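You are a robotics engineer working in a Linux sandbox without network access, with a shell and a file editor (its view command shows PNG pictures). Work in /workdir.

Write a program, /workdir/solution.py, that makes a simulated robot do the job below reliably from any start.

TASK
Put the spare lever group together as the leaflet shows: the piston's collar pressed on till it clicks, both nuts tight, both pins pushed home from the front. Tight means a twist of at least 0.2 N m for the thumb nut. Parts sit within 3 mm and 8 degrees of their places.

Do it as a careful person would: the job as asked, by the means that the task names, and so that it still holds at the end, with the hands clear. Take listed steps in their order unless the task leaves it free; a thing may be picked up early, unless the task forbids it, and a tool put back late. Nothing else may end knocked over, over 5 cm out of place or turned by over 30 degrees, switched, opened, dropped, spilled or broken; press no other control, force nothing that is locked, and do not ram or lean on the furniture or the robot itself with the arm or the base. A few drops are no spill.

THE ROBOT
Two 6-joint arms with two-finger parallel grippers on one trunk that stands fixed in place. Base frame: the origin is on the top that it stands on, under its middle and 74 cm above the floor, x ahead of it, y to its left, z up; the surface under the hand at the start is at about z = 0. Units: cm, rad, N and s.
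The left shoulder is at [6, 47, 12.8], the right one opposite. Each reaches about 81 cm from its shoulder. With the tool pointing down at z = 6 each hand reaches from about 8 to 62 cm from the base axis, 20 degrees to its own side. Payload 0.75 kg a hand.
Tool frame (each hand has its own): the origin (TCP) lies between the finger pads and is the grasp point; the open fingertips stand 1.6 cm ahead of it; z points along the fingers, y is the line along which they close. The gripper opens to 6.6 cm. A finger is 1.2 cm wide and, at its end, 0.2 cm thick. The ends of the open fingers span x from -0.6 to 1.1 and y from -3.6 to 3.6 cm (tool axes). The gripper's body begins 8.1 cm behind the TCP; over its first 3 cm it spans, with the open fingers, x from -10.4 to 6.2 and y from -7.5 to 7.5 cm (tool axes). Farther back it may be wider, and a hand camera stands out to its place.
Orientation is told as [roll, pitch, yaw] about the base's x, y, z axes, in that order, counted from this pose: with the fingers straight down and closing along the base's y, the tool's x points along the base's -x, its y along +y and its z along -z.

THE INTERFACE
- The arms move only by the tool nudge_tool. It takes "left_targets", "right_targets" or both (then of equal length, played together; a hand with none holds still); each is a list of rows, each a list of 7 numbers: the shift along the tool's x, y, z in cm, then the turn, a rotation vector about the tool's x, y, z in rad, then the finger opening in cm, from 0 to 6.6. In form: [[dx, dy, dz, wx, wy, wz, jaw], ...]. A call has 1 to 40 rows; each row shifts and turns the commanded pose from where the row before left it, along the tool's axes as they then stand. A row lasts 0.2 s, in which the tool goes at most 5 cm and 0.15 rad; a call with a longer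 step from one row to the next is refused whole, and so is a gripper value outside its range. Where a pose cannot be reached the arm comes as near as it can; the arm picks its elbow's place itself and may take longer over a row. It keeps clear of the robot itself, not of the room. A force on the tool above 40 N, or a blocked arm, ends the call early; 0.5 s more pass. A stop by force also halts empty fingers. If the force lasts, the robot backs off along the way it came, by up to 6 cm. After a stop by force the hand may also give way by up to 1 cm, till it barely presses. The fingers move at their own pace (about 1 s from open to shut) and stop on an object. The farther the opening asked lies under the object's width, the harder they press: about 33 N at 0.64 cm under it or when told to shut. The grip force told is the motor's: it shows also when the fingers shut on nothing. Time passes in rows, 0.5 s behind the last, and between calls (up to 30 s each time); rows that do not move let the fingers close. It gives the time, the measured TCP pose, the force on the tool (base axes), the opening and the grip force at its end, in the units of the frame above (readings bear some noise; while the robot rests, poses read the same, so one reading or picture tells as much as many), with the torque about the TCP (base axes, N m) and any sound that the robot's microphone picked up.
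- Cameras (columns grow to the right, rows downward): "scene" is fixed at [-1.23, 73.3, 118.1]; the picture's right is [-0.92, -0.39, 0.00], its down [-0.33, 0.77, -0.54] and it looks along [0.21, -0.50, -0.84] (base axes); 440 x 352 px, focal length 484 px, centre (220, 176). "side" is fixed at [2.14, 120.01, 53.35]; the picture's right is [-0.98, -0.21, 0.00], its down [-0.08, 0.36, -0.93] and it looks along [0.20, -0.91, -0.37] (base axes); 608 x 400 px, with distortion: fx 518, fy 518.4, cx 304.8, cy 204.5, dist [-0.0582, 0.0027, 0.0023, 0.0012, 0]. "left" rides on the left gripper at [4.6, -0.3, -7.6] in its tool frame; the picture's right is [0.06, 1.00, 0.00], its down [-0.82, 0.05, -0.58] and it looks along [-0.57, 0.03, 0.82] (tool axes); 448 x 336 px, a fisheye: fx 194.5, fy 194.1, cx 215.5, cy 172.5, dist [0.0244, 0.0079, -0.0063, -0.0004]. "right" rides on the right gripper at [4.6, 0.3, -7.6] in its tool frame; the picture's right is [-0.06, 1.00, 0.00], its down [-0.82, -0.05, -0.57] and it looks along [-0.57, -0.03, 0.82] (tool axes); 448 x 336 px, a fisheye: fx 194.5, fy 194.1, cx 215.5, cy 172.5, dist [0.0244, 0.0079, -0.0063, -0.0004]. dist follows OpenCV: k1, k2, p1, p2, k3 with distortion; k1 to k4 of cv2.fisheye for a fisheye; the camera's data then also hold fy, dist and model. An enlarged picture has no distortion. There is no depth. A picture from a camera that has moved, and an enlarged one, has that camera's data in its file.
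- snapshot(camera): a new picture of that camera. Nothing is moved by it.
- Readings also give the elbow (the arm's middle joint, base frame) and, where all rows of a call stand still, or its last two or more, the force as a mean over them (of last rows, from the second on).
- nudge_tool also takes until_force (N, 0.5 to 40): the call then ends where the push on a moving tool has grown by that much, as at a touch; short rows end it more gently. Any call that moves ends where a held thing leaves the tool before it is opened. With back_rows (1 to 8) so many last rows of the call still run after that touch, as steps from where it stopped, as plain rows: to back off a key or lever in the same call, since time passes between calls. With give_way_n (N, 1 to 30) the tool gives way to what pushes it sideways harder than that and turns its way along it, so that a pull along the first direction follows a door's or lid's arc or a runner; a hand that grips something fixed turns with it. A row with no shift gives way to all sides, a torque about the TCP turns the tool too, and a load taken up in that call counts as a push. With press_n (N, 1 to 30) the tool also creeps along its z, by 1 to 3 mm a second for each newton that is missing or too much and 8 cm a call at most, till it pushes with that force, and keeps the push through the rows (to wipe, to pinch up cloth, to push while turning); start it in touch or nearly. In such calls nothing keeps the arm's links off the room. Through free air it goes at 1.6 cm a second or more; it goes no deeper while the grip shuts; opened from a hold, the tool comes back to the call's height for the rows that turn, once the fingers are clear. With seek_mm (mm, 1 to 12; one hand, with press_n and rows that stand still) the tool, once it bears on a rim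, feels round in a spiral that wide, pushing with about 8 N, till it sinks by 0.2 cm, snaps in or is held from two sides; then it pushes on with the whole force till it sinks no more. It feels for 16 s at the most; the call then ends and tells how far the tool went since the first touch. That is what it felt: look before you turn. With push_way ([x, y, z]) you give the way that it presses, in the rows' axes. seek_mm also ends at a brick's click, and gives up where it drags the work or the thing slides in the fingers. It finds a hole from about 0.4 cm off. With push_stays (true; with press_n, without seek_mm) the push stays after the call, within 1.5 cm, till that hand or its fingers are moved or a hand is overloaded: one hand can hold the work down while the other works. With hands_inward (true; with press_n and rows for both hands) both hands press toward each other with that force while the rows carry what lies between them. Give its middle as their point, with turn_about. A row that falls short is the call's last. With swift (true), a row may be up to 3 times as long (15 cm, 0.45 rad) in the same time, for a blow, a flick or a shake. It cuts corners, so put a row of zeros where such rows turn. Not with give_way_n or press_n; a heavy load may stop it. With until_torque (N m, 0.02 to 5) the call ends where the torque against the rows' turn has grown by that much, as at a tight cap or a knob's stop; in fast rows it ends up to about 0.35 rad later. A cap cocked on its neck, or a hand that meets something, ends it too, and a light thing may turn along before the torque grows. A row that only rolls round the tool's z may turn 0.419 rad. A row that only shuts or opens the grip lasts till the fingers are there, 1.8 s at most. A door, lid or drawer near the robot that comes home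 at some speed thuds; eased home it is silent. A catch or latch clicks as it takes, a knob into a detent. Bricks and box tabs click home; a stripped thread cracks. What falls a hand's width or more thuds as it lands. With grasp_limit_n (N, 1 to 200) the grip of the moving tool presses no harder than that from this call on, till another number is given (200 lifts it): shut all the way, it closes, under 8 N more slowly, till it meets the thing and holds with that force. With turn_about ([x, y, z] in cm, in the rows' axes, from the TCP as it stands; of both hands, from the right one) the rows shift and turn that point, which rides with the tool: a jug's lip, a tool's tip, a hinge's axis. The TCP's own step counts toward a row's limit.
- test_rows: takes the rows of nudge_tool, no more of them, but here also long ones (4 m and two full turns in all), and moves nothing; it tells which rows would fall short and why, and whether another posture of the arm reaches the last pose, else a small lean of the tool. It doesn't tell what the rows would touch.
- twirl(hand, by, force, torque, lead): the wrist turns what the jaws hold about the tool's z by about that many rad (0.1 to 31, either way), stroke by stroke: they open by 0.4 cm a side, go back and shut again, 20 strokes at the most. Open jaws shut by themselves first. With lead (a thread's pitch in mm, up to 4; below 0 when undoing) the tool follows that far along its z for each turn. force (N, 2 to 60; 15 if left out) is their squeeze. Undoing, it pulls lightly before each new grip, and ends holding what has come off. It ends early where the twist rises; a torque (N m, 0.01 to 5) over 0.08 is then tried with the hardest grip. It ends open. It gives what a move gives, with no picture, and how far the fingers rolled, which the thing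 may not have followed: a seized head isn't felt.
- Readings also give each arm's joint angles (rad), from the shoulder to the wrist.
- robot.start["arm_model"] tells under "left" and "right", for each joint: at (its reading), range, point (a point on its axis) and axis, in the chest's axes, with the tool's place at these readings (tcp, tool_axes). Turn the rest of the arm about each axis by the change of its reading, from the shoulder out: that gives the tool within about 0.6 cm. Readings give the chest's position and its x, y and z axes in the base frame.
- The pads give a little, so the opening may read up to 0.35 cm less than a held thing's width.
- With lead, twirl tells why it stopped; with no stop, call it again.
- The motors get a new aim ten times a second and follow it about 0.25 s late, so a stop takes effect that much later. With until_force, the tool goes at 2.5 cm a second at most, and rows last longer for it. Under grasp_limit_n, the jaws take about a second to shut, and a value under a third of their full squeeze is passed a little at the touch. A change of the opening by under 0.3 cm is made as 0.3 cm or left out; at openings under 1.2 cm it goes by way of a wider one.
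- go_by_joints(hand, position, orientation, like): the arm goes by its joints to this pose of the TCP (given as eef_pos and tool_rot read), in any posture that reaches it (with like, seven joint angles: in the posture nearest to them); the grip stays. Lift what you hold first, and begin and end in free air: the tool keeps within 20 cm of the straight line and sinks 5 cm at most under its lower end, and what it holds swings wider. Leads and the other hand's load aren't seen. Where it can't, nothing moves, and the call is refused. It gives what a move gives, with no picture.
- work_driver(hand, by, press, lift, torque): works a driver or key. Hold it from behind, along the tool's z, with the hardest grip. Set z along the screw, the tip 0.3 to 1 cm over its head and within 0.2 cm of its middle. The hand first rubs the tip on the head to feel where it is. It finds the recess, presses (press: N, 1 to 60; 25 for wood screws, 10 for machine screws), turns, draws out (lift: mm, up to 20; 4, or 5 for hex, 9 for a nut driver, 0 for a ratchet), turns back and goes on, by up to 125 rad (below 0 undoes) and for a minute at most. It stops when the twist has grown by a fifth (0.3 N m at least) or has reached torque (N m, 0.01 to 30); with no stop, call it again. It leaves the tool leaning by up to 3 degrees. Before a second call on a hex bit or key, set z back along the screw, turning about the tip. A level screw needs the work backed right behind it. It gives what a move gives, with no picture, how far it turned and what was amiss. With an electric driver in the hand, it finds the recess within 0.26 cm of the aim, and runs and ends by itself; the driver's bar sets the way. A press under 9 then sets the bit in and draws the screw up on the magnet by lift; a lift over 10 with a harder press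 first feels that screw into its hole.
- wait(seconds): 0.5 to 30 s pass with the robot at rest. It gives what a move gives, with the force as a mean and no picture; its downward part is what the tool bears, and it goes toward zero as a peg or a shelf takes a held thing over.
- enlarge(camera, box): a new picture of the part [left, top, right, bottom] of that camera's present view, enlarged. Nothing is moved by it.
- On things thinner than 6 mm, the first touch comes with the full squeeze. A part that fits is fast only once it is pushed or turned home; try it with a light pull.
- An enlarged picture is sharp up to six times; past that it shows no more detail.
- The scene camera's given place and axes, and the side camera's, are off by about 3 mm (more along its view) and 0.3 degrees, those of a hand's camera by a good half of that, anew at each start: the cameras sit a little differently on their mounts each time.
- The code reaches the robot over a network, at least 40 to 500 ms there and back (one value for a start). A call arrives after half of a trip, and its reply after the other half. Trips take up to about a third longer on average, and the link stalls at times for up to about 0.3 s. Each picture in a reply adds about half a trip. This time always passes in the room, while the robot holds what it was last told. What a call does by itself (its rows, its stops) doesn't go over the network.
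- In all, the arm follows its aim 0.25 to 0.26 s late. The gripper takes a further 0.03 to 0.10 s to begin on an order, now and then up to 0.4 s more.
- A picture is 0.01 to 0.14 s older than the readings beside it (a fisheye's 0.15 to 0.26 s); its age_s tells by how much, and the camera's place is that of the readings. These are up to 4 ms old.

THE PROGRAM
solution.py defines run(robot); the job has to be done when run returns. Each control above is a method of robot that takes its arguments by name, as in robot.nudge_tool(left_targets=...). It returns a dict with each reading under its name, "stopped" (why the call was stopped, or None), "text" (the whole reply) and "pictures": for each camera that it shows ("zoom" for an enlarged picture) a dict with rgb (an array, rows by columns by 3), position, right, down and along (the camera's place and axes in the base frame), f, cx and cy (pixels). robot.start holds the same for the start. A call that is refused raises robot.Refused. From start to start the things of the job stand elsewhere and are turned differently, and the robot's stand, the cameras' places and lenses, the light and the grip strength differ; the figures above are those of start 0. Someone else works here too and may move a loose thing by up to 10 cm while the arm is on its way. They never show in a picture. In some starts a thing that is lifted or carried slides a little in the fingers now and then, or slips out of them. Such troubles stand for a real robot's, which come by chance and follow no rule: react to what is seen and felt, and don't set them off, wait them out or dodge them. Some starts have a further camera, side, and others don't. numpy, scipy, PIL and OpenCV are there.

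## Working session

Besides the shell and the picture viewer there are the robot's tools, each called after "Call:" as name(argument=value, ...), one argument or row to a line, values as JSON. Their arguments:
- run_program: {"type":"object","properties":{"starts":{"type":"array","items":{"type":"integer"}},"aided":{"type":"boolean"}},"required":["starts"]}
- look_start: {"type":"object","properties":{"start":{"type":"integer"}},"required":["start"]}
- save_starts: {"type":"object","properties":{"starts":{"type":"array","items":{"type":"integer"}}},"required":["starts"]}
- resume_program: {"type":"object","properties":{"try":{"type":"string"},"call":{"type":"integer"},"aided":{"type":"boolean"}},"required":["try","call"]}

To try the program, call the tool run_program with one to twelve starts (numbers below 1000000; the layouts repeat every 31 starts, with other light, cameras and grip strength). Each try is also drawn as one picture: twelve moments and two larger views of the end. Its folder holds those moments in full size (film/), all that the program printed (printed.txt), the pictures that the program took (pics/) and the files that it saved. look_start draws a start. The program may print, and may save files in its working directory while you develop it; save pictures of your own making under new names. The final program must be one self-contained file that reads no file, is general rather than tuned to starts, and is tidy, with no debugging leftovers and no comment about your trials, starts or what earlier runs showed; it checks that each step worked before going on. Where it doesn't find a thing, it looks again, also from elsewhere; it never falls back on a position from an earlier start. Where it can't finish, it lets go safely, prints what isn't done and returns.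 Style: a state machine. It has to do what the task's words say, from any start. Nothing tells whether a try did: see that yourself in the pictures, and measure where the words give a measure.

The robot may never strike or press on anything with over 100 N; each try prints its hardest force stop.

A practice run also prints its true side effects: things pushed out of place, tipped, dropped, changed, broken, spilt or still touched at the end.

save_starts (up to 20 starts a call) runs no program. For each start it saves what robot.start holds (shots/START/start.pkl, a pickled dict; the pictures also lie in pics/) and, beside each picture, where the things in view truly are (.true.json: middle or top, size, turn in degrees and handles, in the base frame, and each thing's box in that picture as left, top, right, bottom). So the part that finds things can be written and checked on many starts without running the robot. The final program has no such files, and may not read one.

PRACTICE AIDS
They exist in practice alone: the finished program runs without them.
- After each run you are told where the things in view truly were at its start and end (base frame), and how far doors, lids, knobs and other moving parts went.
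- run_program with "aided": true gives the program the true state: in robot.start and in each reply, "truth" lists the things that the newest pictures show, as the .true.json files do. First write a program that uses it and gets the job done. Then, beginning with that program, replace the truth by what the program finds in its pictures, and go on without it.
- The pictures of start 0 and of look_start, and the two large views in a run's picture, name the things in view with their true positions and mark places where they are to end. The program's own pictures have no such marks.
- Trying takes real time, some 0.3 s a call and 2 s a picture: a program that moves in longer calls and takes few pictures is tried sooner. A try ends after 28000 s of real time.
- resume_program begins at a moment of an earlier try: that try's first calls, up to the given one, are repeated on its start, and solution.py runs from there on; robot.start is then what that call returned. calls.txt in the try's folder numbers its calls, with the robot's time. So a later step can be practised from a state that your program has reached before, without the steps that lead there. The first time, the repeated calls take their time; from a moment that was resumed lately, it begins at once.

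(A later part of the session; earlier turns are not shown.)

```bash
cd /workdir; cat src/e_belief.py src/f_arms.py
```

```text
# ---------------------------------------------------------------- what is believed about poses

def spread(across, up, tilt, turn):
    """A pose's covariance from the standard deviations of its shifts and turns."""
    return np.diag([across, across, up, tilt, tilt, turn]) ** 2


def lever_to(point, origin):
    """Takes a shift and a turn about `origin` to the shift of `point` and that turn."""
    A = np.eye(6)
    A[:3, 3:] = -skew(point - origin)
    return A


def in_axes(R):
    return np.kron(np.eye(2), R)


class Belief:
    """One Kalman filter over the arms' joint offsets, the cameras' mounts and the poses of the things."""

    def __init__(self):
        self.members, self.cov = [], np.zeros((0, 0))

    def enrol(self, member):
        self.members.append(member)
        self.cov = np.pad(self.cov, (0, 6))
        return slice(len(self.cov) - 6, len(self.cov))

    def restart(self, member, cov):
        self.cov[member.slot] = self.cov[:, member.slot] = 0
        self.loosen(member, cov)

    def loosen(self, member, cov):
        self.cov[member.slot, member.slot] += cov

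    def expect(self, camera, thing, size):
        """The thing's pose in the camera's axes, the covariance of that, and its slopes by the filter's state."""
        C, M = camera.world(), thing.world()
        slopes = in_axes(C[:3, :3].T) @ (thing.slopes(M[:3, 3]) - camera.slopes(M[:3, 3]))
        guess = inv(C) @ M
        wobble = lever_to(guess[:3, 3], np.zeros(3))
        noise = wobble @ spread(0.015, 0.015, 0.001, 0.001) @ wobble.T + np.diag([0.02] * 3 + [0.025 / size] * 3) ** 2
        return guess, slopes @ self.cov @ slopes.T + noise, slopes

    def learn(self, expected, fit):
        """Take in a fit that was made with the expected pose and its covariance as the prior."""
        guess, cov, slopes = expected
        gain = self.cov @ slopes.T
        step = gain @ np.linalg.solve(cov, gap(guess, fit.pose))
        self.cov -= gain @ np.linalg.solve(np.eye(6) + fit.info @ cov, fit.info) @ gain.T
        self.cov = (self.cov + self.cov.T) / 2
        for member in self.members:
            member.correct(step[member.slot])


class Node:
    """Something with an uncertain pose in its holder's frame, or in the base frame if it has no holder."""

    def __init__(self, belief, pose, cov, holder=None):
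        self.belief, self.slot = belief, belief.enrol(self)
        self.put(pose, cov, holder)

    def put(self, pose, cov, holder=None):
        self.pose, self.holder = pose, holder
        self.belief.restart(self, cov)

    def world(self):
        return self.holder.world() @ self.pose if self.holder else self.pose

    def slopes(self, point):
        """How a point that rides on this node shifts and turns for a step of the filter's state."""
        slopes = self.holder.slopes(point) if self.holder else np.zeros((6, len(self.belief.cov)))
        axes = self.holder.world()[:3, :3] if self.holder else EYE
        slopes[:, self.slot] += lever_to(point, self.world()[:3, 3]) @ in_axes(axes)
        return slopes

    def correct(self, step):
        self.pose = nudged(self.pose, step)


class Thing(Node):
    def __init__(self, belief, kind, pose, cov, holder=None):
        super().__init__(belief, pose, cov, holder)
        self.kind, self.lost = kind, False

    def body(self):
        return seal_body(self.holder.width) if self.kind is SEAL and isinstance(self.holder, Arm) else self.kind.body

    def points(self):
        return carry(self.world(), self.kind.points)

    def middle(self):
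        return carry(self.world(), self.kind.middle)

    def solids(self):
        return posed(self.world(), self.kind.solids)


class Camera(Node):
    """A camera, fixed or on a hand; `lens` is its picture from the start."""

    def __init__(self, belief, name, data, arm=None):
        self.name, self.lens = name, Picture(data)
        self.told = inv(arm.world()) @ self.lens.pose if arm else self.lens.pose
        super().__init__(belief, self.told, spread(0.17, 0.17, 0.003, 0.003) if arm else spread(0.4, 0.5, 0.006, 0.006), arm)


# ---------------------------------------------------------------- the arms

UPPER_ARM, ELBOW_SET, FOREARM, HAND = 30.585, 0.1961, 30.0, 19.97
JOINT_LOW = np.array([-2.9, -1.6, ELBOW_SET + 0.3, -2.9, 0.3, -2.93])
JOINT_HIGH = np.array([2.9, 1.15, 2.98, 2.9, 2.13, 2.93])


def arm_frames(shoulder, q):
    """The tool's pose for these joint angles, with a point on each joint's axis and that axis."""
    waist = rot_z(q[0])
    forearm = waist @ rot_y(q[1] + q[2])
    elbow = shoulder + waist @ rot_y(q[1] + ELBOW_SET)[:, 2] * UPPER_ARM
    wrist = elbow + forearm[:, 2] * FOREARM
    rolled = forearm @ rot_z(q[3])
    R = rolled @ rot_y(q[4]) @ rot_z(q[5])
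    return (frame(R, wrist + R[:, 2] * HAND), [shoulder, shoulder, elbow, wrist, wrist, wrist],
            [UP, waist[:, 1], waist[:, 1], forearm[:, 2], rolled[:, 1], R[:, 2]])


def arm_angles(shoulder, pose):
    """The joint angles for a pose, with the elbow up and the wrist bent forward; out of reach, the arm is straight."""
    x, y, z = pose[:3, 3] - pose[:3, 2] * HAND - shoulder
    c = (x * x + y * y + z * z - UPPER_ARM ** 2 - FOREARM ** 2) / (2 * UPPER_ARM * FOREARM)
    bend = math.acos(min(1.0, max(-1.0, c)))
    waist = math.atan2(y, x)
    rise = math.atan2(math.hypot(x, y), z) - math.atan2(FOREARM * math.sin(bend), UPPER_ARM + FOREARM * math.cos(bend))
    N = (rot_z(waist) @ rot_y(rise + bend)).T @ pose[:3, :3]
    return np.array([waist, rise - ELBOW_SET, bend + ELBOW_SET, math.atan2(N[1, 2], N[0, 2]),
                     math.acos(min(1.0, max(-1.0, N[2, 2]))), math.atan2(N[2, 1], -N[2, 0])])


class Arm:
    """An arm whose joints stand off their readings by `offsets`, and trail their `aim` by the friction `band`."""

    USUAL_BAND = np.radians([0.14, 0.9, 0.43, 0.13, 0.25, 0.16])
    USUAL_SAG = np.radians([0.2, 0.4, 0.4, 0.2, 0.3, 0.2])

    def __init__(self, name, start, belief):
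        self.name, self.belief = name, belief
        self.shoulder = np.round(start["chest position"], 1) + start["arm_model"][name]["point"][1]
        self.offsets, self.slot = np.zeros(6), belief.enrol(self)
        belief.restart(self, np.diag([0.02, 0.015, 0.02, 0.045, 0.035, 0.035]) ** 2)
        self.jaw, self.held, self.grip_width = JAW_MAX, None, 0.0
        self.read(start)
        self.band, self.drag_cov = self.USUAL_BAND.copy(), np.zeros((12, 12))
        self.drag_cov[6:, 6:] = np.outer(self.band, self.band) * (np.eye(6) + 1) * 0.2 ** 2
        self.forget_aim()
        self.camera = Camera(belief, name, start["pictures"][name], self)
        self.fingers = Node(belief, np.eye(4), spread(0.03, 0.03, 0.004, 0.004), self)

    def read(self, reply):
        roll, pitch, yaw = reply[self.name + "_tool_rot"]
        self.read_pose(frame(rot_z(yaw) @ rot_y(pitch) @ rot_x(roll) @ DOWNWARD, reply[self.name + "_eef_pos"]))
        self.width = reply[self.name + "_width"]
        self.force = np.array(reply.get(self.name + "_mean force", reply[self.name + "_wrist_force"]))
        self.moment = np.array(reply[self.name + "_moment"])

    def read_pose(self, pose):
        self.reading = arm_angles(self.shoulder, pose)

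    @property
    def q(self):
        return self.reading + self.offsets

    def pose_at(self, q):
        return arm_frames(self.shoulder, q)[0]

    def world(self):
        return self.pose_at(self.q)

    def slopes(self, point):
        slopes = np.zeros((6, len(self.belief.cov)))
        _, points, axes = arm_frames(self.shoulder, self.q)
        slopes[:, self.slot] = np.vstack([np.cross(axes, point - np.array(points)).T, np.transpose(axes)])
        return slopes

    def correct(self, step):
        self.offsets = self.offsets + step

    def reach(self, pose, slack=0.0):
        """The joint angles for a true pose, or None if they would come near a limit."""
        q = arm_angles(self.shoulder, pose)
        reading = q - self.offsets
        fine = (reading > JOINT_LOW - slack).all() and (reading < JOINT_HIGH + slack).all()
        return q if fine and q[2] > ELBOW_SET + 0.01 else None

    def outline_at(self, q, width):
        """Points on the fingers, on the rest of the hand and along the arm's middle line, in the base frame."""
        pose, points, _ = arm_frames(self.shoulder, q)
        links = np.vstack([np.linspace(points[1], points[2], 7)[4:], np.linspace(points[2], points[3], 9)])
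        return carry(pose, finger_points(width)), carry(pose, PALM_SKIN), links

    def solids(self):
        pose, points, _ = arm_frames(self.shoulder, self.q)
        solids = posed(pose, PALM + [block(-2.9, 2.5, -6.1, 6.1, -7.7, 1.6)])
        for a, b in ((points[1], points[2]), (points[2], points[3])):
            solids.append(column(5.0, -4.0, norm(b - a) + 3.0, at=frame(turn_onto(UP, unit(b - a)), a)))
        return solids

    def jacobian(self, point):
        return self.slopes(point)[:, self.slot]

    def forget_aim(self):
        """After a move that the robot ended itself, the aim is only known to lie within the band."""
        self.aim, self.way = self.reading.copy(), np.zeros(6)
        self.drag_cov[:6] = self.drag_cov[:, :6] = 0
        self.drag_cov[:6, :6] = np.diag(self.band ** 2)

    def doubt_aim(self, degrees):
        self.drag_cov[:6, :6] += np.diag(np.radians(degrees) ** 2)

    def rows_through(self, postures, speed):
        """Rows along straight lines in joint space, with the aim of each joint that moves led by its friction."""
        here = self.reading
        aims = [self.pose_at(self.aim)]
        for q in postures:
            change = q - self.offsets - here
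            self.way = np.sign(change) * (np.abs(change) > 3e-4)
            lead = self.way * self.band
            for count in itertools.count(max(1, int(np.abs(change).max() / 0.14))):
                t = np.arange(1, count + 1) / count
                t = t if count < 4 or len(postures) > 4 else t - 0.1 * np.sin(2 * math.pi * t)
                leg = [self.pose_at(here + change * s + lead) for s in t]
                steps = [gap(a, b) for a, b in zip(aims[-1:] + leg, leg)]
                if all(norm(s[:3]) < max(speed, 4.5 * (i == 0)) and norm(s[3:]) < 0.14 for i, s in enumerate(steps)) \
                        or count > 400:
                    break
            aims, here = aims + leg, here + change
            self.aim = here + lead
        return rows_between(aims)

    def scatter(self):
        """The covariance by which the joints' aim differs from call to call."""
        back = np.linalg.inv(self.jacobian(self.world()[:3, 3]))
        return back @ spread(0.06, 0.06, 0.002, 0.002) @ back.T

    def book(self, far, free):
        """Learn from where the joints came to rest: each one that was driven trails its aim by its band."""
        scatter = self.scatter()
        self.drag_cov[:6, :6] += scatter * (0.08 if free else 0.4) + far * np.diag(self.USUAL_SAG ** 2)
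        self.drag_cov[6:, 6:] += far * np.diag(0.12 * self.USUAL_BAND) ** 2
        driven = self.way != 0
        if driven.any():
            H = np.c_[np.eye(6), -np.diag(self.way)][driven]
            gain = self.drag_cov @ H.T @ np.linalg.inv(H @ self.drag_cov @ H.T + scatter[driven][:, driven])
            step = gain @ (self.reading - self.aim + self.way * self.band)[driven]
            self.drag_cov -= gain @ H @ self.drag_cov
            self.aim = self.aim + step[:6]
            self.band = np.clip(self.band + step[6:] * free, 0.4 * self.USUAL_BAND, 1.9 * self.USUAL_BAND)

    def step_toward(self, goal, point, way, along):
        """The posture that brings `point` surest onto its goal; friction holds the joints that are not driven.

        `along` is the error along `way` that is as bad as half a millimetre across it.
        """
        here = self.world()
        spot = carry(here, point)
        weights = np.zeros((6, 6))
        weights[:3, :3] = (EYE - np.outer(way, way)) / 0.05 + np.outer(way, way) / along
        weights[3:, 3:] = EYE / 0.009
        slopes = weights @ self.jacobian(spot)
        wanted = weights @ np.r_[carry(goal, point) - spot, gap(here, goal)[3:]]
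        scatter = self.scatter()
        shaken = np.clip(1 - 0.6 * self.band / np.sqrt(np.diag(scatter)), 0, 1)
        options = []
        for used in itertools.product((False, True), repeat=6):
            used, change = np.array(used), np.zeros(6)
            change[used] = np.linalg.lstsq(slopes[:, used], wanted, rcond=None)[0]
            H = slopes @ (np.c_[np.eye(6), -np.diag(np.sign(change))] * used[:, None])
            S = slopes * np.where(used, 1, shaken)
            doubt = np.trace(H @ self.drag_cov @ H.T + S @ scatter @ S.T)
            options.append((norm(slopes @ change - wanted) ** 2 + doubt, change))
        return self.q + min(options, key=lambda o: o[0])[1]


def rows_between(poses):
    """The rows that take the tool from the first pose through the others."""
    steps = [inv(a) @ b for a, b in zip(poses, poses[1:])]
    return [[*map(float, s[:3, 3]), *map(float, rotvec(s[:3, :3]))] for s in steps]
```

```bash
cd /workdir; cat src/g_plan.py src/h_moves.py
```

```text
# ---------------------------------------------------------------- grips

class Grip:
    """The tool's pose in a part's frame, the part's width there, and how much this grip is to be avoided."""

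    def __init__(self, pose, width, cost):
        self.pose, self.width, self.cost = pose, width, cost


def pinch(point, width, lean, azimuth=0.0, depth=0.0, cost=0.0, at=np.eye(4)):
    """A grip from above, leaning about the line along which the fingers close; their ends go `depth` past `point`."""
    R = rot_z(azimuth) @ DOWNWARD @ rot_y(math.radians(lean))
    return Grip(at @ frame(R, point + R @ (depth * UP - PINCH)), width, cost)


def grips_for(kind):
    def upright(z, width, leans=(0, 8, -8, 16, -16, 24, -24, 32, -32, -40), x=0.0, y=0.0, cost=0.0, depth=0.0, **more):
        return [pinch((x, y, z + (0 if depth else 0.45 * abs(math.sin(math.radians(lean))))), width, lean, depth=depth,
                      cost=cost + (lean / 30) ** 2, **more) for lean in leans]

    if kind is LINER:
        return upright(6.25, 6.0, depth=1.1)
    if kind is PISTON:
        return upright(11.45, 0.8) + [g for a in range(12) for g in upright(9.6, 1.6, azimuth=a * math.pi / 12, cost=0.6)]
    if kind in (SEAL, SPACER):
        return upright(0.25, 2 * kind.high[0])
    if kind is COLLAR:
        return upright(0.7, 2.7)
    if kind is NUT:
        return upright(0.7, 2.6)
    if kind is COVER:
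        return [g for y in np.arange(-3.5, 3.6, 0.5) for g in upright(
            0.25, 5.8, range(-45, 36, 5), y=y, azimuth=math.pi / 2, cost=(y / 2) ** 2)]
    if kind is LEVER:
        return [g for a in (0, math.pi) for g in upright(-0.3, 1.68, x=1.7, azimuth=a)]
    return [pinch((0, 0, 0.95), 1.38, sign * lean, depth=0.35, cost=((lean - 50) / 40) ** 2, at=frame(rot_x(math.pi)))
            for lean in (75, 65, 55, 45, 30, 15) for sign in (1, -1)]


def turns_of(kind, count=24):
    """The turns about its z that leave a part as it is."""
    return [flat(0, 0, 0, a) for a in np.linspace(0, 2 * math.pi, kind.symmetry or count, endpoint=False)]


# ---------------------------------------------------------------- postures and ways

FINGER_ROOM = np.tile(np.minimum(0.25 * (PINCH[2] - FINGER_SKIN[:, 2]), 1.2) + 0.1, 2)
LINK_RADIUS, FREE_AIR, TRAVEL_HEIGHT = 4.5, 1.8, 15.0
NO_LOAD = np.zeros((0, 3))


def posture_cost(q):
    """Low for postures far from the joints' limits, with the forearm little rolled."""
    near = np.minimum(q - JOINT_LOW, JOINT_HIGH - q) / (0.3, 0.2, 0.35, 0.3, 0.3, 0.4)
    return float((np.maximum(1 - near, 0) ** 2).sum() + 0.03 * q[5] ** 2 + 0.2 * q[3] ** 2)


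def link_clearance(arm, links, room):
    away = np.linalg.norm(links[:, :2] - arm.shoulder[:2], axis=1) > 18
    return room.distance(links[away], 10.0).min() - LINK_RADIUS if away.any() else 5.0


def elbow_room(arm, q, width, room, own=None):
    """The least share of the room that each part of the hand would like; `own` is the thing between the fingers."""
    fingers, palm, links = arm.outline_at(q, width)
    shares = [(room.distance(fingers, 2.0) / FINGER_ROOM).min(), room.distance(palm, 3.0).min() / 2.5,
              link_clearance(arm, links, room) / 2.5]
    return min(shares + ([own.distance(palm, 1.5).min() / 1.0] if own else []))


def clearance(arm, q, width, room, load):
    fingers, palm, links = arm.outline_at(q, width)
    points = np.vstack([fingers[::3], palm, carry(arm.pose_at(q), load)])
    return min(room.distance(points).min(), link_clearance(arm, links, room) + 1.0)


def leaned_into_reach(arm, tool, pivot):
    """The posture for a pose, with the hand leaning toward the shoulder about `pivot` if it has to."""
    axis = unit(np.cross(pivot - arm.shoulder, UP))
    for lean in np.radians(np.arange(0, 36, 1.5)):
        q = arm.reach(shift(*pivot) @ frame(rot(axis * lean)) @ shift(*-pivot) @ tool)
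        if q is not None:
            return q
    return None


def way_out(arm, tool, back, width, room, load=NO_LOAD, rise=0.0):
    """Postures from a pose out into free air: straight by `back`, then up by `rise` at least. None if there is no way."""
    way = [arm.reach(shift(*back * t) @ tool, 0.06) for t in np.linspace(0, 1, int(norm(back) / 1.5) + 2)]
    if any(q is None for q in way):
        return None
    tool = shift(*back) @ tool
    hanging = carry(tool, np.vstack([load, PINCH]))
    pivot = np.r_[carry(tool, PINCH)[:2], hanging[:, 2].min()]
    for height in np.arange(1.5, 26, 1.5):
        q = leaned_into_reach(arm, shift(z=height) @ tool, pivot + UP * height)
        if q is None or elbow_room(arm, q, width, room) < 0.15:
            return None
        way.append(q)
        if height >= rise and clearance(arm, q, width, room, load) >= FREE_AIR:
            return way
    return None


class Stand:
    """How an arm stands to hold a part at some pose: the part's turn, the way out from there, and the cost."""

    def __init__(self, turn, way, cost):
        self.turn, self.way, self.cost = turn, way, cost


def best_stand(arm, pose, kind, grip, back, width, room, loaded, limit=9.0, turns=None):
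    """The best way to hold a part of this kind at `pose` with this grip, or None."""
    options = []
    for turn in turns or turns_of(kind):
        q = arm.reach(pose @ turn @ grip.pose)
        if q is not None and arm.reach(shift(*back) @ pose @ turn @ grip.pose) is not None:
            options.append((posture_cost(q), q, turn))
    own = Room(posed(pose, kind.solids), table=False)
    load = carry(inv(grip.pose), kind.points) if loaded else NO_LOAD
    rated = []
    for cost, q, turn in sorted(options, key=lambda o: o[0]):
        if cost < min([limit] + [r[0] + 0.3 for r in rated]):
            share = elbow_room(arm, q, width, room, own)
            if share > 0.25:
                rated.append((cost + 4 * max(0.0, 1 - share) ** 2, turn))
    for cost, turn in sorted(rated, key=lambda r: r[0])[:4]:
        way = cost < limit and way_out(arm, pose @ turn @ grip.pose, back, width, room, load)
        if way:
            return Stand(turn, way, cost)
    return None


def lowest(arm, q, load):
    return carry(arm.pose_at(q), np.vstack([load, PINCH]))[:, 2].min()


def raised(arm, q, load, height):
    """The posture with the arm swung up about the shoulder till all that hangs is above `height`."""
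    q = q.copy()
    while lowest(arm, q, load) < height and q[1] > JOINT_LOW[1] + 0.3:
        q[1] -= 0.03
        q[4] = min(q[4] + 0.03, max(q[4], JOINT_HIGH[4] - 0.05))
        if q[1] + q[2] > 2.2:
            q[2] -= 0.03
            q[4] = min(q[4] + 0.03, JOINT_HIGH[4] - 0.05)
    return q


def free_way(arm, postures, width, room, load):
    """Whether straight lines in joint space through these postures keep clear, by more away from the ends."""
    ends = [arm.pose_at(q)[:3, 3] for q in (postures[0], postures[-1])]
    spare = [min(FREE_AIR, clearance(arm, q, width, room, load)) - 0.4 for q in (postures[0], postures[-1])]
    for a, b in zip(postures, postures[1:]):
        count = int(np.abs((b - a) * (55, 55, 40, 20, 20, 12)).max() / 2.0) + 1
        for t in np.arange(1, count + 1) / count:
            q = a + (b - a) * t
            here = arm.pose_at(q)[:3, 3]
            wanted = min([3.0] + [s + 0.2 * norm(here - end) for s, end in zip(spare, ends)])
            if clearance(arm, q, width, room, load) < wanted:
                return False
    return True


def route(arm, goal, width, room, load):
    """Postures that take the arm from where it is to `goal`, over the top of what stands on the table."""
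    start = arm.q
    near = norm(arm.pose_at(start)[:3, 3] - arm.pose_at(goal)[:3, 3]) < 7
    options = [[]] if near else []
    options += [[raised(arm, q, load, TRAVEL_HEIGHT + more) for q in (start, goal)] for more in (0, 4, 8, 13)]
    for pull in (0.3, 0.6):
        for more in (4, 10):
            high = [raised(arm, q, load, TRAVEL_HEIGHT + more) for q in (start, goal)]
            drawn = [raised(arm, q + (0, -pull, pull, 0, 0, 0), load, TRAVEL_HEIGHT + more) for q in high]
            options.append([high[0], *np.clip(drawn, JOINT_LOW, JOINT_HIGH), high[1]])
    for stops in options:
        if free_way(arm, [start, *stops, goal], width, room, load):
            postures = [start, *stops, goal]
            return [b for a, b in zip(postures, postures[1:]) if np.abs(b - a).max() > 1e-6]
    return None


# ---------------------------------------------------------------- planning to move a part

class Place:
    """Where a part is to rest: a pose on `holder`, or on the table if there is none.

    The part comes along `axis` from `back` cm away and is let go `drop` cm before it is there.
    `gates` are the distances on that way at which it meets an opening.
    """

    def __init__(self, holder, pose, back, drop=0.05, gates=(), axis=UP):
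        self.holder, self.pose, self.back, self.drop, self.gates, self.axis = holder, pose, back, drop, gates, axis

    def way(self):
        return self.holder.world()[:3, :3] @ self.axis if self.holder else self.axis

    def world(self, distance=0.0):
        return shift(*self.way() * distance) @ (self.holder.world() @ self.pose if self.holder else self.pose)


class Move:
    """An arm and a grip for a part, with how the arm stands to take it and to leave it."""

    def __init__(self, arm, grip, place, take, leave):
        self.arm, self.grip, self.place, self.take, self.leave = arm, grip, place, take, leave
        self.cost = grip.cost + take.cost + leave.cost


def wide_for(grip):
    return min(grip.width + 1.4, JAW_MAX)


def loose_for(grip):
    return min(grip.width + 0.7, JAW_MAX)


def way_off(kind, pose, grip, holder=None):
    """The straight way by which a part is taken up; the open fingers come by it too."""
    if kind is PIN and holder:
        return -2.8 * pose[:3, 2]
    ends = carry(pose @ grip.pose, PINCH)[2]
    return UP * max(1.0, carry(pose, kind.points)[:, 2].max() - ends + 0.7)


def stand_to_take(arm, kind, pose, grip, room, holder=None, limit=9.0):
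    return best_stand(arm, pose, kind, grip, way_off(kind, pose, grip, holder), wide_for(grip), room, True, limit)


def stand_to_leave(arm, kind, place, grip, room, limit=9.0):
    back = place.way() * (place.back - place.drop)
    return best_stand(arm, place.world(place.drop), kind, grip, back, loose_for(grip), room, True, limit)


def best_move(kind, pose, holder, place, rooms, limit=9.0):
    """The best way for one of the arms in `rooms` to bring a part from `pose` to its place; None if there is none."""
    best = None
    for grip in sorted(grips_for(kind), key=lambda g: g.cost):
        for arm, room in rooms.items():
            left = (best.cost if best else limit) - grip.cost
            leave = left > 0 and stand_to_leave(arm, kind, place, grip, room, left)
            take = leave and stand_to_take(arm, kind, pose, grip, room, holder, left - leave.cost)
            if take:
                best = Move(arm, grip, place, take, leave)
    return best


def free_spots(kind, room, toward):
    """Places on the table with room round them, the roomiest and nearest to `toward` first."""
    lying = {PIN: shift(z=0.69) @ ALONG_X, LEVER: shift(z=0.8) @ frame(rot_y(-0.02))}.get(kind, np.eye(4))
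    yaws = np.arange(8) * math.pi / 4 if kind in (PIN, LEVER) else np.arange(4) * math.pi / 4 if kind.symmetry else [0.0]
    above = Room([], table=False)
    above.back, above.size, above.clutter = room.back, room.size, room.clutter
    rated = []
    for x, y, yaw in itertools.product(np.arange(8, 48, 2.5), np.arange(-30, 31, 2.5), yaws):
        pose = flat(x, y, 0, yaw) @ lying
        free = above.distance(carry(pose, kind.points[::4]), 6.0).min()
        if free > 2.0:
            rated.append((0.08 * norm(pose[:2, 3] - toward) + 0.25 * (6.0 - free) ** 1.5, pose))
    return [Place(None, pose, 1.5) for _, pose in sorted(rated, key=lambda r: r[0])]


def first_move(thing, place, rooms):
    """The move that brings a thing to its place, or else to a spot on the table from which that can be done."""
    kind, pose = thing.kind, thing.world()
    best = best_move(kind, pose, thing.holder, place, rooms)
    cost = best.cost if best else math.inf
    if cost < 4.0:
        return best
    spots = free_spots(kind, next(iter(rooms.values())), np.array([18.0, 0.0]))
    tried = []
    for spot in spots:
        if len(tried) >= (4 if cost < math.inf else 24):
            break
        if all(norm(gap(spot.pose, other) * (1, 1, 1, 8, 8, 8)) > 6 for other in tried):
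            tried.append(spot.pose)
            first = best_move(kind, pose, thing.holder, spot, rooms, min(9.0, cost - 2.5))
            second = first and best_move(kind, spot.pose, None, place, rooms, min(9.0, cost - 2.5 - first.cost))
            if second:
                best, cost = first, first.cost + second.cost + 2.5
    return best
```

```bash
cd /workdir; cat src/i_cell.py src/j_hands.py
```

```text
# ---------------------------------------------------------------- the robot and its table

class Trouble(Exception):
    """A step did not go as meant."""


class Cell:
    """The robot with what is known of the things before it: moving, looking and gripping."""

    def __init__(self, robot):
        self.robot, self.belief = robot, Belief()
        self.arms = [Arm(name, robot.start, self.belief) for name in ("left", "right")]
        self.fixed_cameras = [Camera(self.belief, name, data) for name, data in robot.start["pictures"].items()
                              if name not in ("left", "right")]
        self.things, self.clutter, self.heard = [], None, ""

    def add(self, kind, pose, cov, holder=None):
        self.things.append(Thing(self.belief, kind, pose, cov, holder))
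        return self.things[-1]

    def other(self, arm):
        return self.arms[arm is self.arms[0]]

    def room(self, arm, without=(), alone=False):
        """All that the arm has to keep clear of; `alone` takes the other arm to be out of the way."""
        solids = [column(4.7, 0, 6), column(3.3, 6, 24)]
        for each in self.arms:
            base = shift(*each.shoulder[:2])
            solids += [column(10.5, 0, 0.9, at=base), column(6.5, 0, 8, at=base), column(5, 8, 18, at=base)]
        solids += [s for t in self.things if not (t in without or t.lost or t is arm.held) for s in t.solids()]
        return Room(solids + ([] if alone else self.other(arm).solids()), self.clutter)

    # moving

    def note(self, reply):
        for arm in self.arms:
            arm.read(reply)
        self.heard += " ".join(line for line in reply["text"].lower().splitlines() if "sound" in line or "heard" in line)
        return reply

    def play(self, arm, rows, **options):
        for first in range(0, len(rows), 40):
            reply = self.note(self.robot.nudge_tool(
                **{arm.name + "_targets": [row + [arm.jaw] for row in rows[first:first + 40]]}, **options))
            if reply["stopped"]:
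                arm.forget_aim()
                raise Trouble(f"the {arm.name} arm stopped: {reply['stopped']}")

    def drive(self, arm, postures, speed, free=True):
        """Move through postures at `speed` cm a row."""
        before = arm.q
        self.play(arm, arm.rows_through(postures, speed) + [[0.0] * 6])
        far = np.abs(arm.q - before).max()
        arm.book(far, free)
        self.belief.loosen(arm, np.eye(6) * 1e-6 * min(1.0, far / 0.5 + 0.01))

    def load_of(self, arm):
        return carry(arm.held.pose, arm.held.kind.points) if arm.held else NO_LOAD

    def travel(self, arm, goal):
        """Go to a posture in free air."""
        postures = route(arm, goal, max(arm.width, arm.jaw), self.room(arm), self.load_of(arm))
        if postures is None:
            raise Trouble(f"no free way for the {arm.name} arm")
        if len(postures) > 1:
            self.drive(arm, postures[:-1], 3.2)
        if postures:
            self.drive(arm, postures[-1:], 2.5)

    def miss(self, arm, goal, point, way):
        """How far `point` (in the tool's frame) is off its goal across and along `way`, and the turn that is left."""
        here = arm.world()
        off = carry(goal, point) - carry(here, point)
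        return norm(off - way * (off @ way)), float(off @ way), norm(gap(here, goal)[3:])

    def step(self, arm, goal, point, way, along, speed, free):
        q = arm.reach(goal, 0.1)
        if q is None:
            raise Trouble(f"out of the {arm.name} arm's reach")
        if np.abs(q - arm.q).max() < 0.05:
            q = arm.step_toward(goal, point, way, along)
        self.drive(arm, [q], speed, free)

    def settle(self, arm, goal, point=PINCH, way=-UP, tolerance=0.08, slack=0.2, tries=5, speed=0.6):
        """Correct the tool's pose till `point` is within `tolerance` of its goal, and within `slack` along `way`."""
        for _ in range(tries):
            across, along, turn = self.miss(arm, goal, point, way)
            if across < tolerance and abs(along) < slack and turn < 0.012 + 0.05 * tolerance:
                break
            self.step(arm, goal, point, way, 0.6 * slack, speed, True)

    def ease(self, arm, goal, step, point=PINCH, stall=0.8):
        """Go straight to a pose in corrected steps; gives up when the shortfalls add up to `stall`, and tells what is left."""
        first, last = arm.world() @ shift(*point), goal @ shift(*point)
        line = last[:3, 3] - first[:3, 3]
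        way, count = unit(line), max(1, int(math.ceil(norm(line) / step - 0.2)))
        lag = 0.0
        for done in range(1, count + 3):
            pose = blend(first, last, min(1.0, done / count)) @ shift(*-np.array(point))
            wanted = self.miss(arm, pose, point, way)[1]
            self.step(arm, pose, point, way, 0.07, step / 2, False)
            short = self.miss(arm, pose, point, way)[1]
            lag = lag + short if short > max(0.12, 0.6 * wanted) else 0.0
            if lag > stall or done >= count and short < 0.12:
                break
        return self.miss(arm, goal, point, way)[1]

    def set_jaw(self, arm, width, rows=1, **options):
        arm.jaw = float(np.clip(width, 0, JAW_MAX))
        self.play(arm, [[0.0] * 6] * rows, **options)

    # looking

    def picture(self, camera, points=None, least=60):
        """A new picture; enlarged round these points, if there are any."""
        if points is None:
            picture = Picture(self.robot.snapshot(camera=camera.name)["pictures"][camera.name])
        else:
            lens = camera.lens
            uv = lens.project(carry(inv(camera.world()), points))
            low, high = uv.min(0) - 8, uv.max(0) + 8
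            grow = np.maximum(least - (high - low), 0) / 2
            limits = ((lens.centre - (130, 170), lens.centre + (130, 110)) if lens.lens == "fisheye"
                      else ((0, 0), (lens.width, lens.height)))
            low = np.clip(low - grow, np.maximum(limits[0], 0), np.subtract(limits[1], least))
            high = np.clip(high + grow, low + least, limits[1])
            reply = self.robot.enlarge(camera=camera.name, box=[int(v) for v in (*low, *high)])
            picture = Picture(reply["pictures"]["zoom"])
        if camera.holder:
            camera.holder.read_pose(picture.pose @ inv(camera.told))
        return picture

    def blockers(self, camera, thing):
        """What may hide a part of this thing from the camera, in the camera's axes."""
        back = inv(camera.world())
        found = []
        if camera.holder:
            found.append((inv(camera.pose), finger_body(camera.holder.width)))
        aim = carry(back, thing.middle())
        for other in self.things:
            spot = carry(back, other.middle())
            apart = math.acos(np.clip(unit(aim) @ unit(spot), -1, 1))
            sizes = sum(math.asin(min(1.0, t.kind.radius / norm(p))) for t, p in ((thing, aim), (other, spot)))
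            if other is not thing and not other.lost and apart < sizes + 0.05:
                found.append((back @ other.world(), other.body()))
        return found

    def measure(self, picture, camera, thing, least=0.42):
        """Fit a thing to the picture near where it is believed to be, and learn from that; None if it isn't there."""
        expected = self.belief.expect(camera, thing, thing.kind.radius)
        fit = locate(picture, thing.body(), *expected[:2], self.blockers(camera, thing))
        if fit is None or fit.count < 20 or fit.score < least:
            return None
        off = gap(expected[0], fit.pose)
        if off @ np.linalg.solve(expected[1], off) > 40:
            return None
        self.belief.learn(expected, fit)
        return fit

    def measure_fingers(self, arm):
        """Learn how the camera sits on the hand from where it sees the fingertips."""
        tips = carry(arm.world(), [(x, y * (arm.width / 2 + 1.5), z) for x, z in ((-1.5, 0), (1.5, 1.6)) for y in (1, -1)])
        picture = self.picture(arm.camera, tips)
        expected = self.belief.expect(arm.camera, arm.fingers, 4.0)
        fit = locate(picture, finger_body(arm.width), *expected[:2])
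        if fit and fit.score > 0.55:
            self.belief.learn(expected, fit)


# ---------------------------------------------------------------- taking, carrying and setting down

SOFT_GRIP_N = 1.5
LOAD_SAG = (0, 0.3, 0.25, 0, 0.15, 0)
HEAD_TOP = np.array([(x, y, z) for x, z in ((-5.6, 15.8), (3.5, 9.1), (-3.5, 9.1)) for y in (-1, 1)] + [
    (0, y, z) for y in (-5.8, 5.8) for z in (9.1, 11.5)])


class Hands(Cell):
    """The cell with the skills that all parts need."""

    def rooms(self, thing):
        return {arm: self.room(arm, [thing], alone=True) for arm in self.arms}

    def park(self, arm):
        rest = arm_angles(arm.shoulder, frame(DOWNWARD, (22, arm.shoulder[1], 32)))
        if np.abs(arm.q - rest).max() > 0.1:
            self.travel(arm, rest)

    def look(self, arm, things, points=None):
        """Measure things in one picture from the hand; gives a fit or None for each."""
        if points is None:
            points = np.vstack([carry(t.world(), HEAD_TOP) if t.kind is HEAD else t.points() for t in things])
        picture = self.picture(arm.camera, points)
        return [self.measure(picture, arm.camera, thing) for thing in things]

    def look_at_load(self, arm, others=(), points=None):
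        """See how the part lies in the fingers now, with other things in the same picture."""
        self.belief.loosen(arm.held, np.diag([0.06, 0.01, 0.06, 0.004, 0.015, 0.004]) ** 2)
        fits = self.look(arm, [arm.held, *others], points)
        if fits[0] is None:
            self.belief.loosen(arm.held, np.diag([0.4, 0.03, 0.4, 0.02, 0.15, 0.03]) ** 2)
            fits[0] = self.look(arm, [arm.held])[0]
        if fits[0] is None:
            raise Trouble(f"the {arm.held.kind.name} is not seen in the hand")
        return fits[1:]

    def follow(self, arm, way, speed=1.2):
        if way:
            self.drive(arm, way, speed)

    def take(self, thing, move):
        """Come down on a part, looking at it twice, grip it and lift it into free air."""
        arm, grip, kind = move.arm, move.grip, thing.kind
        room = self.room(arm, [thing], alone=True)

        def tool():
            return thing.world() @ move.take.turn @ grip.pose

        def back():
            return way_off(kind, thing.world(), grip, thing.holder)

        self.park(self.other(arm))
        self.set_jaw(arm, wide_for(grip))
        way = way_out(arm, tool(), back(), arm.jaw, room, rise=4.0) or move.take.way
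        self.travel(arm, way[-1])
        for closer in (True, False):
            self.belief.loosen(thing, spread(0.1, 0.0, 0.0, 0.01 * bool(kind.symmetry)))
            if self.look(arm, [thing])[0] is None:
                raise Trouble(f"the {kind.name} is not where it was")
            if closer:
                self.settle(arm, shift(*back()) @ tool(), tolerance=0.3, slack=0.5, tries=2, speed=1.2)
        self.settle(arm, shift(*back()) @ tool(), way=-unit(back()), tolerance=0.12, slack=0.4)
        if self.ease(arm, tool(), 0.9) > 0.35:
            raise Trouble(f"the fingers met something beside the {kind.name}")
        self.settle(arm, tool(), tolerance=0.16, slack=0.17, tries=2)
        out = back()
        self.set_jaw(arm, 0.0, grasp_limit_n=SOFT_GRIP_N if kind is SEAL else 200)
        if not -0.6 < arm.width - grip.width < 0.3:
            raise Trouble(f"the grip on the {kind.name} is {arm.width:.2f} cm wide")
        pose = inv(arm.world()) @ thing.world() @ move.take.turn
        pose[1, 3] = inv(grip.pose)[1, 3]
        thing.put(pose, np.diag([0.12, 0.04, 0.12, 0.015, 0.04, 0.02]) ** 2, arm)
        arm.held, arm.grip_width = thing, max(arm.width, grip.width)
        arm.doubt_aim(LOAD_SAG)
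        way = way_out(arm, arm.world(), out, arm.width, room, self.load_of(arm))
        if way is None:
            raise Trouble(f"no way to lift the {kind.name}")
        self.follow(arm, way[1:], 0.8)
        self.look_at_load(arm)

    def let_go(self, arm, place, turn, cov):
        """Open the fingers a little, and draw the hand back into free air."""
        thing = arm.held
        self.set_jaw(arm, arm.grip_width + 0.8, rows=3, grasp_limit_n=200)
        arm.held = None
        arm.doubt_aim(LOAD_SAG)
        thing.put(place.pose @ turn, cov, place.holder)
        self.withdraw(arm, place.way(), [thing])

    def withdraw(self, arm, axis, near):
        """Back off along an axis till the fingers are past the things that they are `near`, then go up."""
        ends = carry(arm.world(), PINCH)
        past = max(float(((t.points() - ends) @ axis).max()) for t in near) + 0.6
        room = self.room(arm, near)
        for distance in (past, 1.5, 0.5):
            way = way_out(arm, arm.world(), axis * max(0.5, min(distance, past)), arm.width, room, rise=2.0)
            if way:
                return self.follow(arm, way[1:], 1.0)
        raise Trouble(f"no way out for the {arm.name} hand")

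    def bring(self, arm, place, guides=(), offset=None):
        """Carry the held part to the start of its way in, and through each gate; gives the turn that it has there."""
        thing, kind = arm.held, arm.held.kind
        stand = stand_to_leave(arm, kind, place, Grip(inv(thing.pose), arm.width, 0), self.room(arm, alone=True), 30.0)
        if stand is None:
            raise Trouble(f"the {kind.name} cannot be brought to its place in this grip")
        self.park(self.other(arm))
        self.travel(arm, stand.way[-1])

        def tool(distance):
            aside = offset(distance) if offset else np.zeros(3)
            return shift(*aside) @ place.world(distance) @ stand.turn @ inv(thing.pose)

        def lead():
            return carry(thing.pose, LEADS.get(kind, (0, 0, 0)))

        self.look_at_load(arm, guides)
        self.settle(arm, tool(place.back), lead(), -place.way(), tolerance=0.25, slack=0.3, tries=2, speed=1.0)
        for gate in place.gates:
            if self.miss(arm, tool(gate + 0.5), lead(), -place.way())[1] > 0.6:
                self.ease(arm, tool(gate + 0.5), 1.0, lead())
            self.look_at_load(arm, guides)
            self.settle(arm, tool(gate + 0.4), lead(), -place.way())
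            if self.ease(arm, tool(max(gate - 0.6, place.drop)), 0.35, lead()) > 0.3:
                raise Trouble(f"the {kind.name} does not go in")
        if self.ease(arm, tool(place.drop), 0.8, lead()) > 0.3:
            raise Trouble(f"the {kind.name} stops short")
        return stand.turn


LEADS = {PIN: (0, 0, 2.5), LEVER: (POST_X / 2, 0, -0.8)}
```

```bash
cd /workdir; cat dev/harness.py dev/x1.py dev/off.py dev/build.py
```

```text
import pickle, time, os, sys, traceback, functools
from PIL import Image
np.set_printoptions(suppress=True,linewidth=200,precision=2)
class G: n=0; log=None; truth={}; t=0; depth=0; cpu=0; pics=0; t0=time.time(); last=None; calls=[]
def say(*a):
    if G.log is None: G.log=open('log.txt','w')
    print(f'{G.n:4d} {G.t:6.1f}',' '*G.depth,*a,file=G.log,flush=True)
NAMES={'spare group head':HEAD,'parts board':BOARD,'cylinder liner':LINER,'piston':PISTON,'piston seal':SEAL,'spacer ring':SPACER,'piston collar':COLLAR,'cylinder cover':COVER,'thumb nut':NUT,'hand lever':LEVER,'cross pin':PIN}
CENTRE={HEAD:(4,0,7.9),BOARD:(0,0,2.41),LINER:(0,0,3.2),PISTON:(0,0,6.4),SEAL:(0,0,.4),SPACER:(0,0,.4),COLLAR:(0,0,.8),COVER:(0,0,.5),NUT:(0,0,.8),LEVER:(5.42,0,0),PIN:(0,0,.45)}
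def all_truths(robot):
    import glob,json
    T=truth_list(robot.start); c=[t['centre'] for t in T if t['name']=='spare group head']
    for i in range(31):
        S=list({(t['name'],tuple(t['centre'])):t for f in glob.glob(f'/workdir/shots/{i}/pics/*.true.json') for t in json.load(open(f))['things']}.values())
        if c and any(t['centre']==c[0] for t in S): return S
    return T
def truth_list(r):
    t=r.get('truth')
    if isinstance(t,dict): t=t.get('things',[])
    return t or []
def true_pose(t):
    k=NAMES[t['name']]; M=flat(*t['centre'],math.radians(t['yaw']))
    if k is PIN: M=M@ALONG_Y
    return M@shift(*-np.array(CENTRE[k]))
def versus(thing):
    c=carry(thing.world(),CENTRE[thing.kind]); ts=[t for t in truth_list(G.last or {}) if NAMES.get(t['name']) is thing.kind]
    if not ts: return ''
    t=min(ts,key=lambda t:norm(c-t['centre']))
    return f"err {c-t['centre']} tilt {math.degrees(tilt_of(thing.world())):.1f}/{t['tilt']} yaw {math.degrees(yaw_of(thing.world())):.1f}/{t['yaw']}"
class Tap:
    def __init__(s,robot): s.r=robot; s.start=robot.start; s.Refused=robot.Refused
    def __getattr__(s,name):
        f=getattr(s.r,name)
        def call(**k):
            r=f(**k); G.n+=1; G.t=r.get('t',G.t)
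            if truth_list(r): G.last=r
            G.calls.append((G.n,name,k,{a:b for a,b in r.items() if a not in('pictures','text')}))
            if name in('enlarge','snapshot'): return r
            h=k.get('hand') or ('left' if 'left_targets' in k else 'right')
            rows=k.get(h+'_targets',[]); o={a:b for a,b in k.items() if 'targets' not in a}
            extra=[l for l in r['text'].splitlines() if not l.startswith(('t:','left','right','chest','truth'))]
            if h+'_eef_pos' in r: say('.',name[:5],h[0],len(rows),o or '','pos',np.array(r[h+'_eef_pos']),'F',np.array(r[h+'_wrist_force']),'M',np.array(r[h+'_moment']),'w',r[h+'_width'],r[h+'_finger_force'],str(extra)[:400] if extra else '')
            else: say('.',name,r['text'][:400])
            if name not in ('nudge_tool','wait'): say('   ',{a:b for a,b in r.items() if not a.startswith(('left','right','chest','truth','text','pictures'))})
            return r
        return call
    def __reduce__(s): return (str,('robot',))
def draw(pic,body,pose,blockers,im=None,col=(0,255,255)):
    im=pic.rgb.copy() if im is None else im
    p,t,_=edge_samples(pic,body,pose,blockers,5,1500)
    if len(p):
        uv,n,_=project_edges(pic,pose,p,t); sure=match_edges(pic,uv,n,1.0)[2]
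        for (u,v),k in zip(uv,sure): cv2.circle(im,(int(round(u*16)),int(round(v*16))),10,col if k>0.4 else (255,0,255),-1,cv2.LINE_AA,4)
    return im
def short(a):
    if isinstance(a,(Arm,Camera,Kind)): return a.name
    if isinstance(a,Thing): return a.kind.name
    if isinstance(a,(float,np.floating)): return f'{a:.2f}'
    if isinstance(a,(int,str,bool)): return str(a)
    return '_'
def traced(cls,*names):
    for name in names:
        if not hasattr(cls,name): continue
        def make(f,name):
            def g(self,*a,**k):
                say(name+'('+','.join(map(short,a))+')'); G.depth+=1
                try: r=f(self,*a,**k)
                finally: G.depth-=1
                if isinstance(r,(float,bool,str)): say(' ->',short(r))
                return r
            return g
        setattr(cls,name,make(getattr(cls,name),name))
_locate=locate
def locate(*a,**k):
    G.fit=_locate(*a,**k); return G.fit
_measure=Cell.measure
def measure(self,pic,cam,thing,*a,**k):
    t0=time.process_time(); before=thing.world(); rel=self.belief.expect(cam,thing,thing.kind.radius); bl=self.blockers(cam,thing); G.fit=None
    fit=_measure(self,pic,cam,thing,*a,**k); f=fit or G.fit; sd=np.sqrt(np.diag(rel[1]))
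    if f:
        off=gap(rel[0],f.pose)
        say('  see',thing.kind.name,'OK' if fit else 'REJECTED',f'score {f.score:.2f} n {f.count} chi {off@np.linalg.solve(rel[1],off):.1f} off',off[:3],np.degrees(off[3:]).round(1),f'sd {sd[:3].max():.2f}',versus(thing),f'cpu {time.process_time()-t0:.1f}')
    else: say('  see',thing.kind.name,'NONE')
    if DEV.get('draw',1):
        pic.over=draw(pic,thing.body(),f.pose if f else rel[0],bl,getattr(pic,'over',None),(0,255,255) if fit else (255,255,0))
        Image.fromarray(pic.over).save(f'v{G.n:04d}.jpg',quality=88)
    return fit
Cell.measure=measure
_settle=Cell.settle
def settle(self,arm,goal,point=PINCH,way=-UP,*a,**k):
    r=_settle(self,arm,goal,point,way,*a,**k); m=self.miss(arm,goal,point,way)
    say(f'  settled across {m[0]:.2f} along {m[1]:.2f} turn {math.degrees(m[2]):.1f} band',np.degrees(arm.band)); return r
Cell.settle=settle
traced(Cell,'travel','ease')
traced(Hands,'take','bring','let_go','park','withdraw')
def checkpoint(obj,name):
    import types; m=sys.modules.setdefault(__name__,types.ModuleType(__name__)); m.__dict__.update(globals())
    pickle.dump((G.n,obj),open(f'ck_{name}.pkl','wb')); say('CHECKPOINT',name,G.n)
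Kind.__reduce__=lambda k:(kind_named,(k.name,))
def kind_named(name): return next(k for k in NAMES.values() if k.name==name)
class Loader(pickle.Unpickler):
    def find_class(s,m,n): return globals()[n] if n in globals() and not m.startswith(('numpy','builtins')) else super().find_class(m,n)
def restore(path,tap):
    G.n,obj=Loader(open(path,'rb')).load(); return obj
def aided_things(cell,truths):
    out={}
    for t in truths:
        k=NAMES.get(t['name'])
        if k and not any(norm(carry(x.world(),CENTRE[k])-t['centre'])<1 for x in out.get(k,[])):
            cov=spread(0.15,0.02,0.003,0.02 if k.symmetry else 0.001) if k is not PIN else spread(.1,.1,.02,.02)
            out.setdefault(k,[]).append(cell.add(k,true_pose(t),cov))
    if BOARD not in out: out[BOARD]=[cell.add(BOARD,out[COVER][0].pose@inv(ON_BOARD[0][1]),spread(.2,.02,.003,.02))]
    return out
class BoxClutter:
    def __init__(s,truths):
        S=[]
        for t in truths:
            if t['name'] in NAMES: continue
            M=flat(*t['centre'],math.radians(t['yaw'])); x,y,z=np.array(t['size'])/2
            if 'leaflet' in t['name']: S.append(block(-x,x,-y+2,y,-z,z,at=M))
            else: S.append(block(-x,x,-y,y,-z,z,at=M))
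        s.room=Room(S,table=False)
    def distance(s,p): return s.room.distance(p,10.)

_mf=Cell.measure_fingers
def measure_fingers(self,arm):
    G.fit=None; _mf(self,arm); f=G.fit
    say('  fingers',arm.name,f and f'score {f.score:.2f}','mount',gap(arm.camera.told,arm.camera.pose)*(1,1,1,57,57,57),'sd',np.sqrt(np.diag(self.belief.cov)[arm.camera.slot])[:3])
    if f and DEV.get('draw',1): Image.fromarray(draw(G.pic,finger_body(arm.width),f.pose,[])).save(f'v{G.n:04d}.jpg',quality=88)
Cell.measure_fingers=measure_fingers
_picture=Cell.picture
def picture(self,*a,**k):
    G.pic=_picture(self,*a,**k); return G.pic
Cell.picture=picture
def finish():
    pickle.dump(G.calls,open('calls.pkl','wb'))
    print('calls',G.n,'t',G.t,'real',round(time.time()-G.t0),'cpu',round(time.process_time()))
def seats(head):
    return [(LINER,Place(head,shift(z=3.0),6.7,1.25,[6.12])),(PISTON,Place(head,shift(z=3.0),7.0,0.05,[6.4])),
      (SEAL,Place(head,shift(z=3.8),12.6,5.5,[12.0,5.6])),(SPACER,Place(head,shift(z=4.6),11.8,4.7,[11.2,4.8])),(SEAL,Place(head,shift(z=5.4),11.0,3.9,[10.4,4.0])),
      (COLLAR,Place(head,shift(z=6.2),10.2,2.4,[9.6,3.2]))]
def run(robot):
    tap=Tap(robot)
    try:
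        cell=Hands(tap); T=all_truths(robot); G.last=robot.start
        W=aided_things(cell,T); cell.clutter=BoxClutter(T)
        head=W[HEAD][0]
        for arm in cell.arms:
            for w in (6.6,3,1.2):
                cell.set_jaw(arm,w,rows=4); cell.measure_fingers(arm)
            cell.set_jaw(arm,6.6,rows=4)
            for t in [head,W[BOARD][0]]+W[LINER]+W[COVER]:
                if arm.camera.lens.shows(arm.camera.lens.project(carry(inv(arm.camera.world()),t.middle())),60): cell.look(arm,[t])
            say(arm.name,np.degrees(arm.offsets))
        for i,(kind,place) in enumerate(seats(head)[:DEV.get('steps',6)]):
            thing=W[kind].pop(0)
            while True:
                t0=time.process_time(); move=first_move(thing,place,cell.rooms(thing))
                say('PLAN',kind.name,move.arm.name,f'cost {move.cost:.2f} grip {move.grip.cost:.2f} direct {move.place is place} cpu {time.process_time()-t0:.1f}')
                cell.take(thing,move)
                guides=[head]+([piston] if i>1 else []) if move.place is place else []
                turn=cell.bring(move.arm,move.place,guides)
                cell.let_go(move.arm,move.place,turn,spread(.04,.3,.01,.02))
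                cell.look(move.arm,guides+[thing])
                if move.place is place: break
            if kind is PISTON: piston=thing
            try: checkpoint((cell,W),str(i))
            except Exception as e: say('ck failed',e)
    except Exception:
        say(traceback.format_exc()); print(traceback.format_exc()[-600:])
    finish()
"""Offline planning on saved starts."""
import sys,glob,json,pickle,time
src=''.join(open(f).read()+'\n\n' for f in sorted(glob.glob('/workdir/src/*.py')))
DEV={'draw':0}
exec(compile(src,'src','exec')); exec(open('/workdir/dev/harness.py').read())
G.log=open('/tmp/off.log','w')
class Fake:
    def __init__(s,i): s.start=pickle.load(open(f'/workdir/shots/{i}/start.pkl','rb'))
def truths(i):
    return list({(t['name'],tuple(t['centre'])):t for f in glob.glob(f'/workdir/shots/{i}/pics/*.true.json') for t in json.load(open(f))['things']}.values())
"""python3 dev/build.py [experiment.py] [KEY=value ...]: builds solution.py; with no arguments the clean one."""
import sys,glob
src=''.join(open(f).read().rstrip('\n')+'\n\n\n' for f in sorted(glob.glob('/workdir/src/*.py'))).rstrip('\n')+'\n'
args=sys.argv[1:]
if args:
    opts={a.split('=')[0]:eval(a.split('=',1)[1]) for a in args if '=' in a}
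    src+='\nDEV = '+repr(opts)+'\n'+open('/workdir/dev/harness.py').read()
    for a in args:
        if a.endswith('.py'): src+='\n'+open('/workdir/dev/'+a).read()
open('/workdir/solution.py','w').write(src)
compile(src,'solution.py','exec'); print(len(src.splitlines()),'lines')
```

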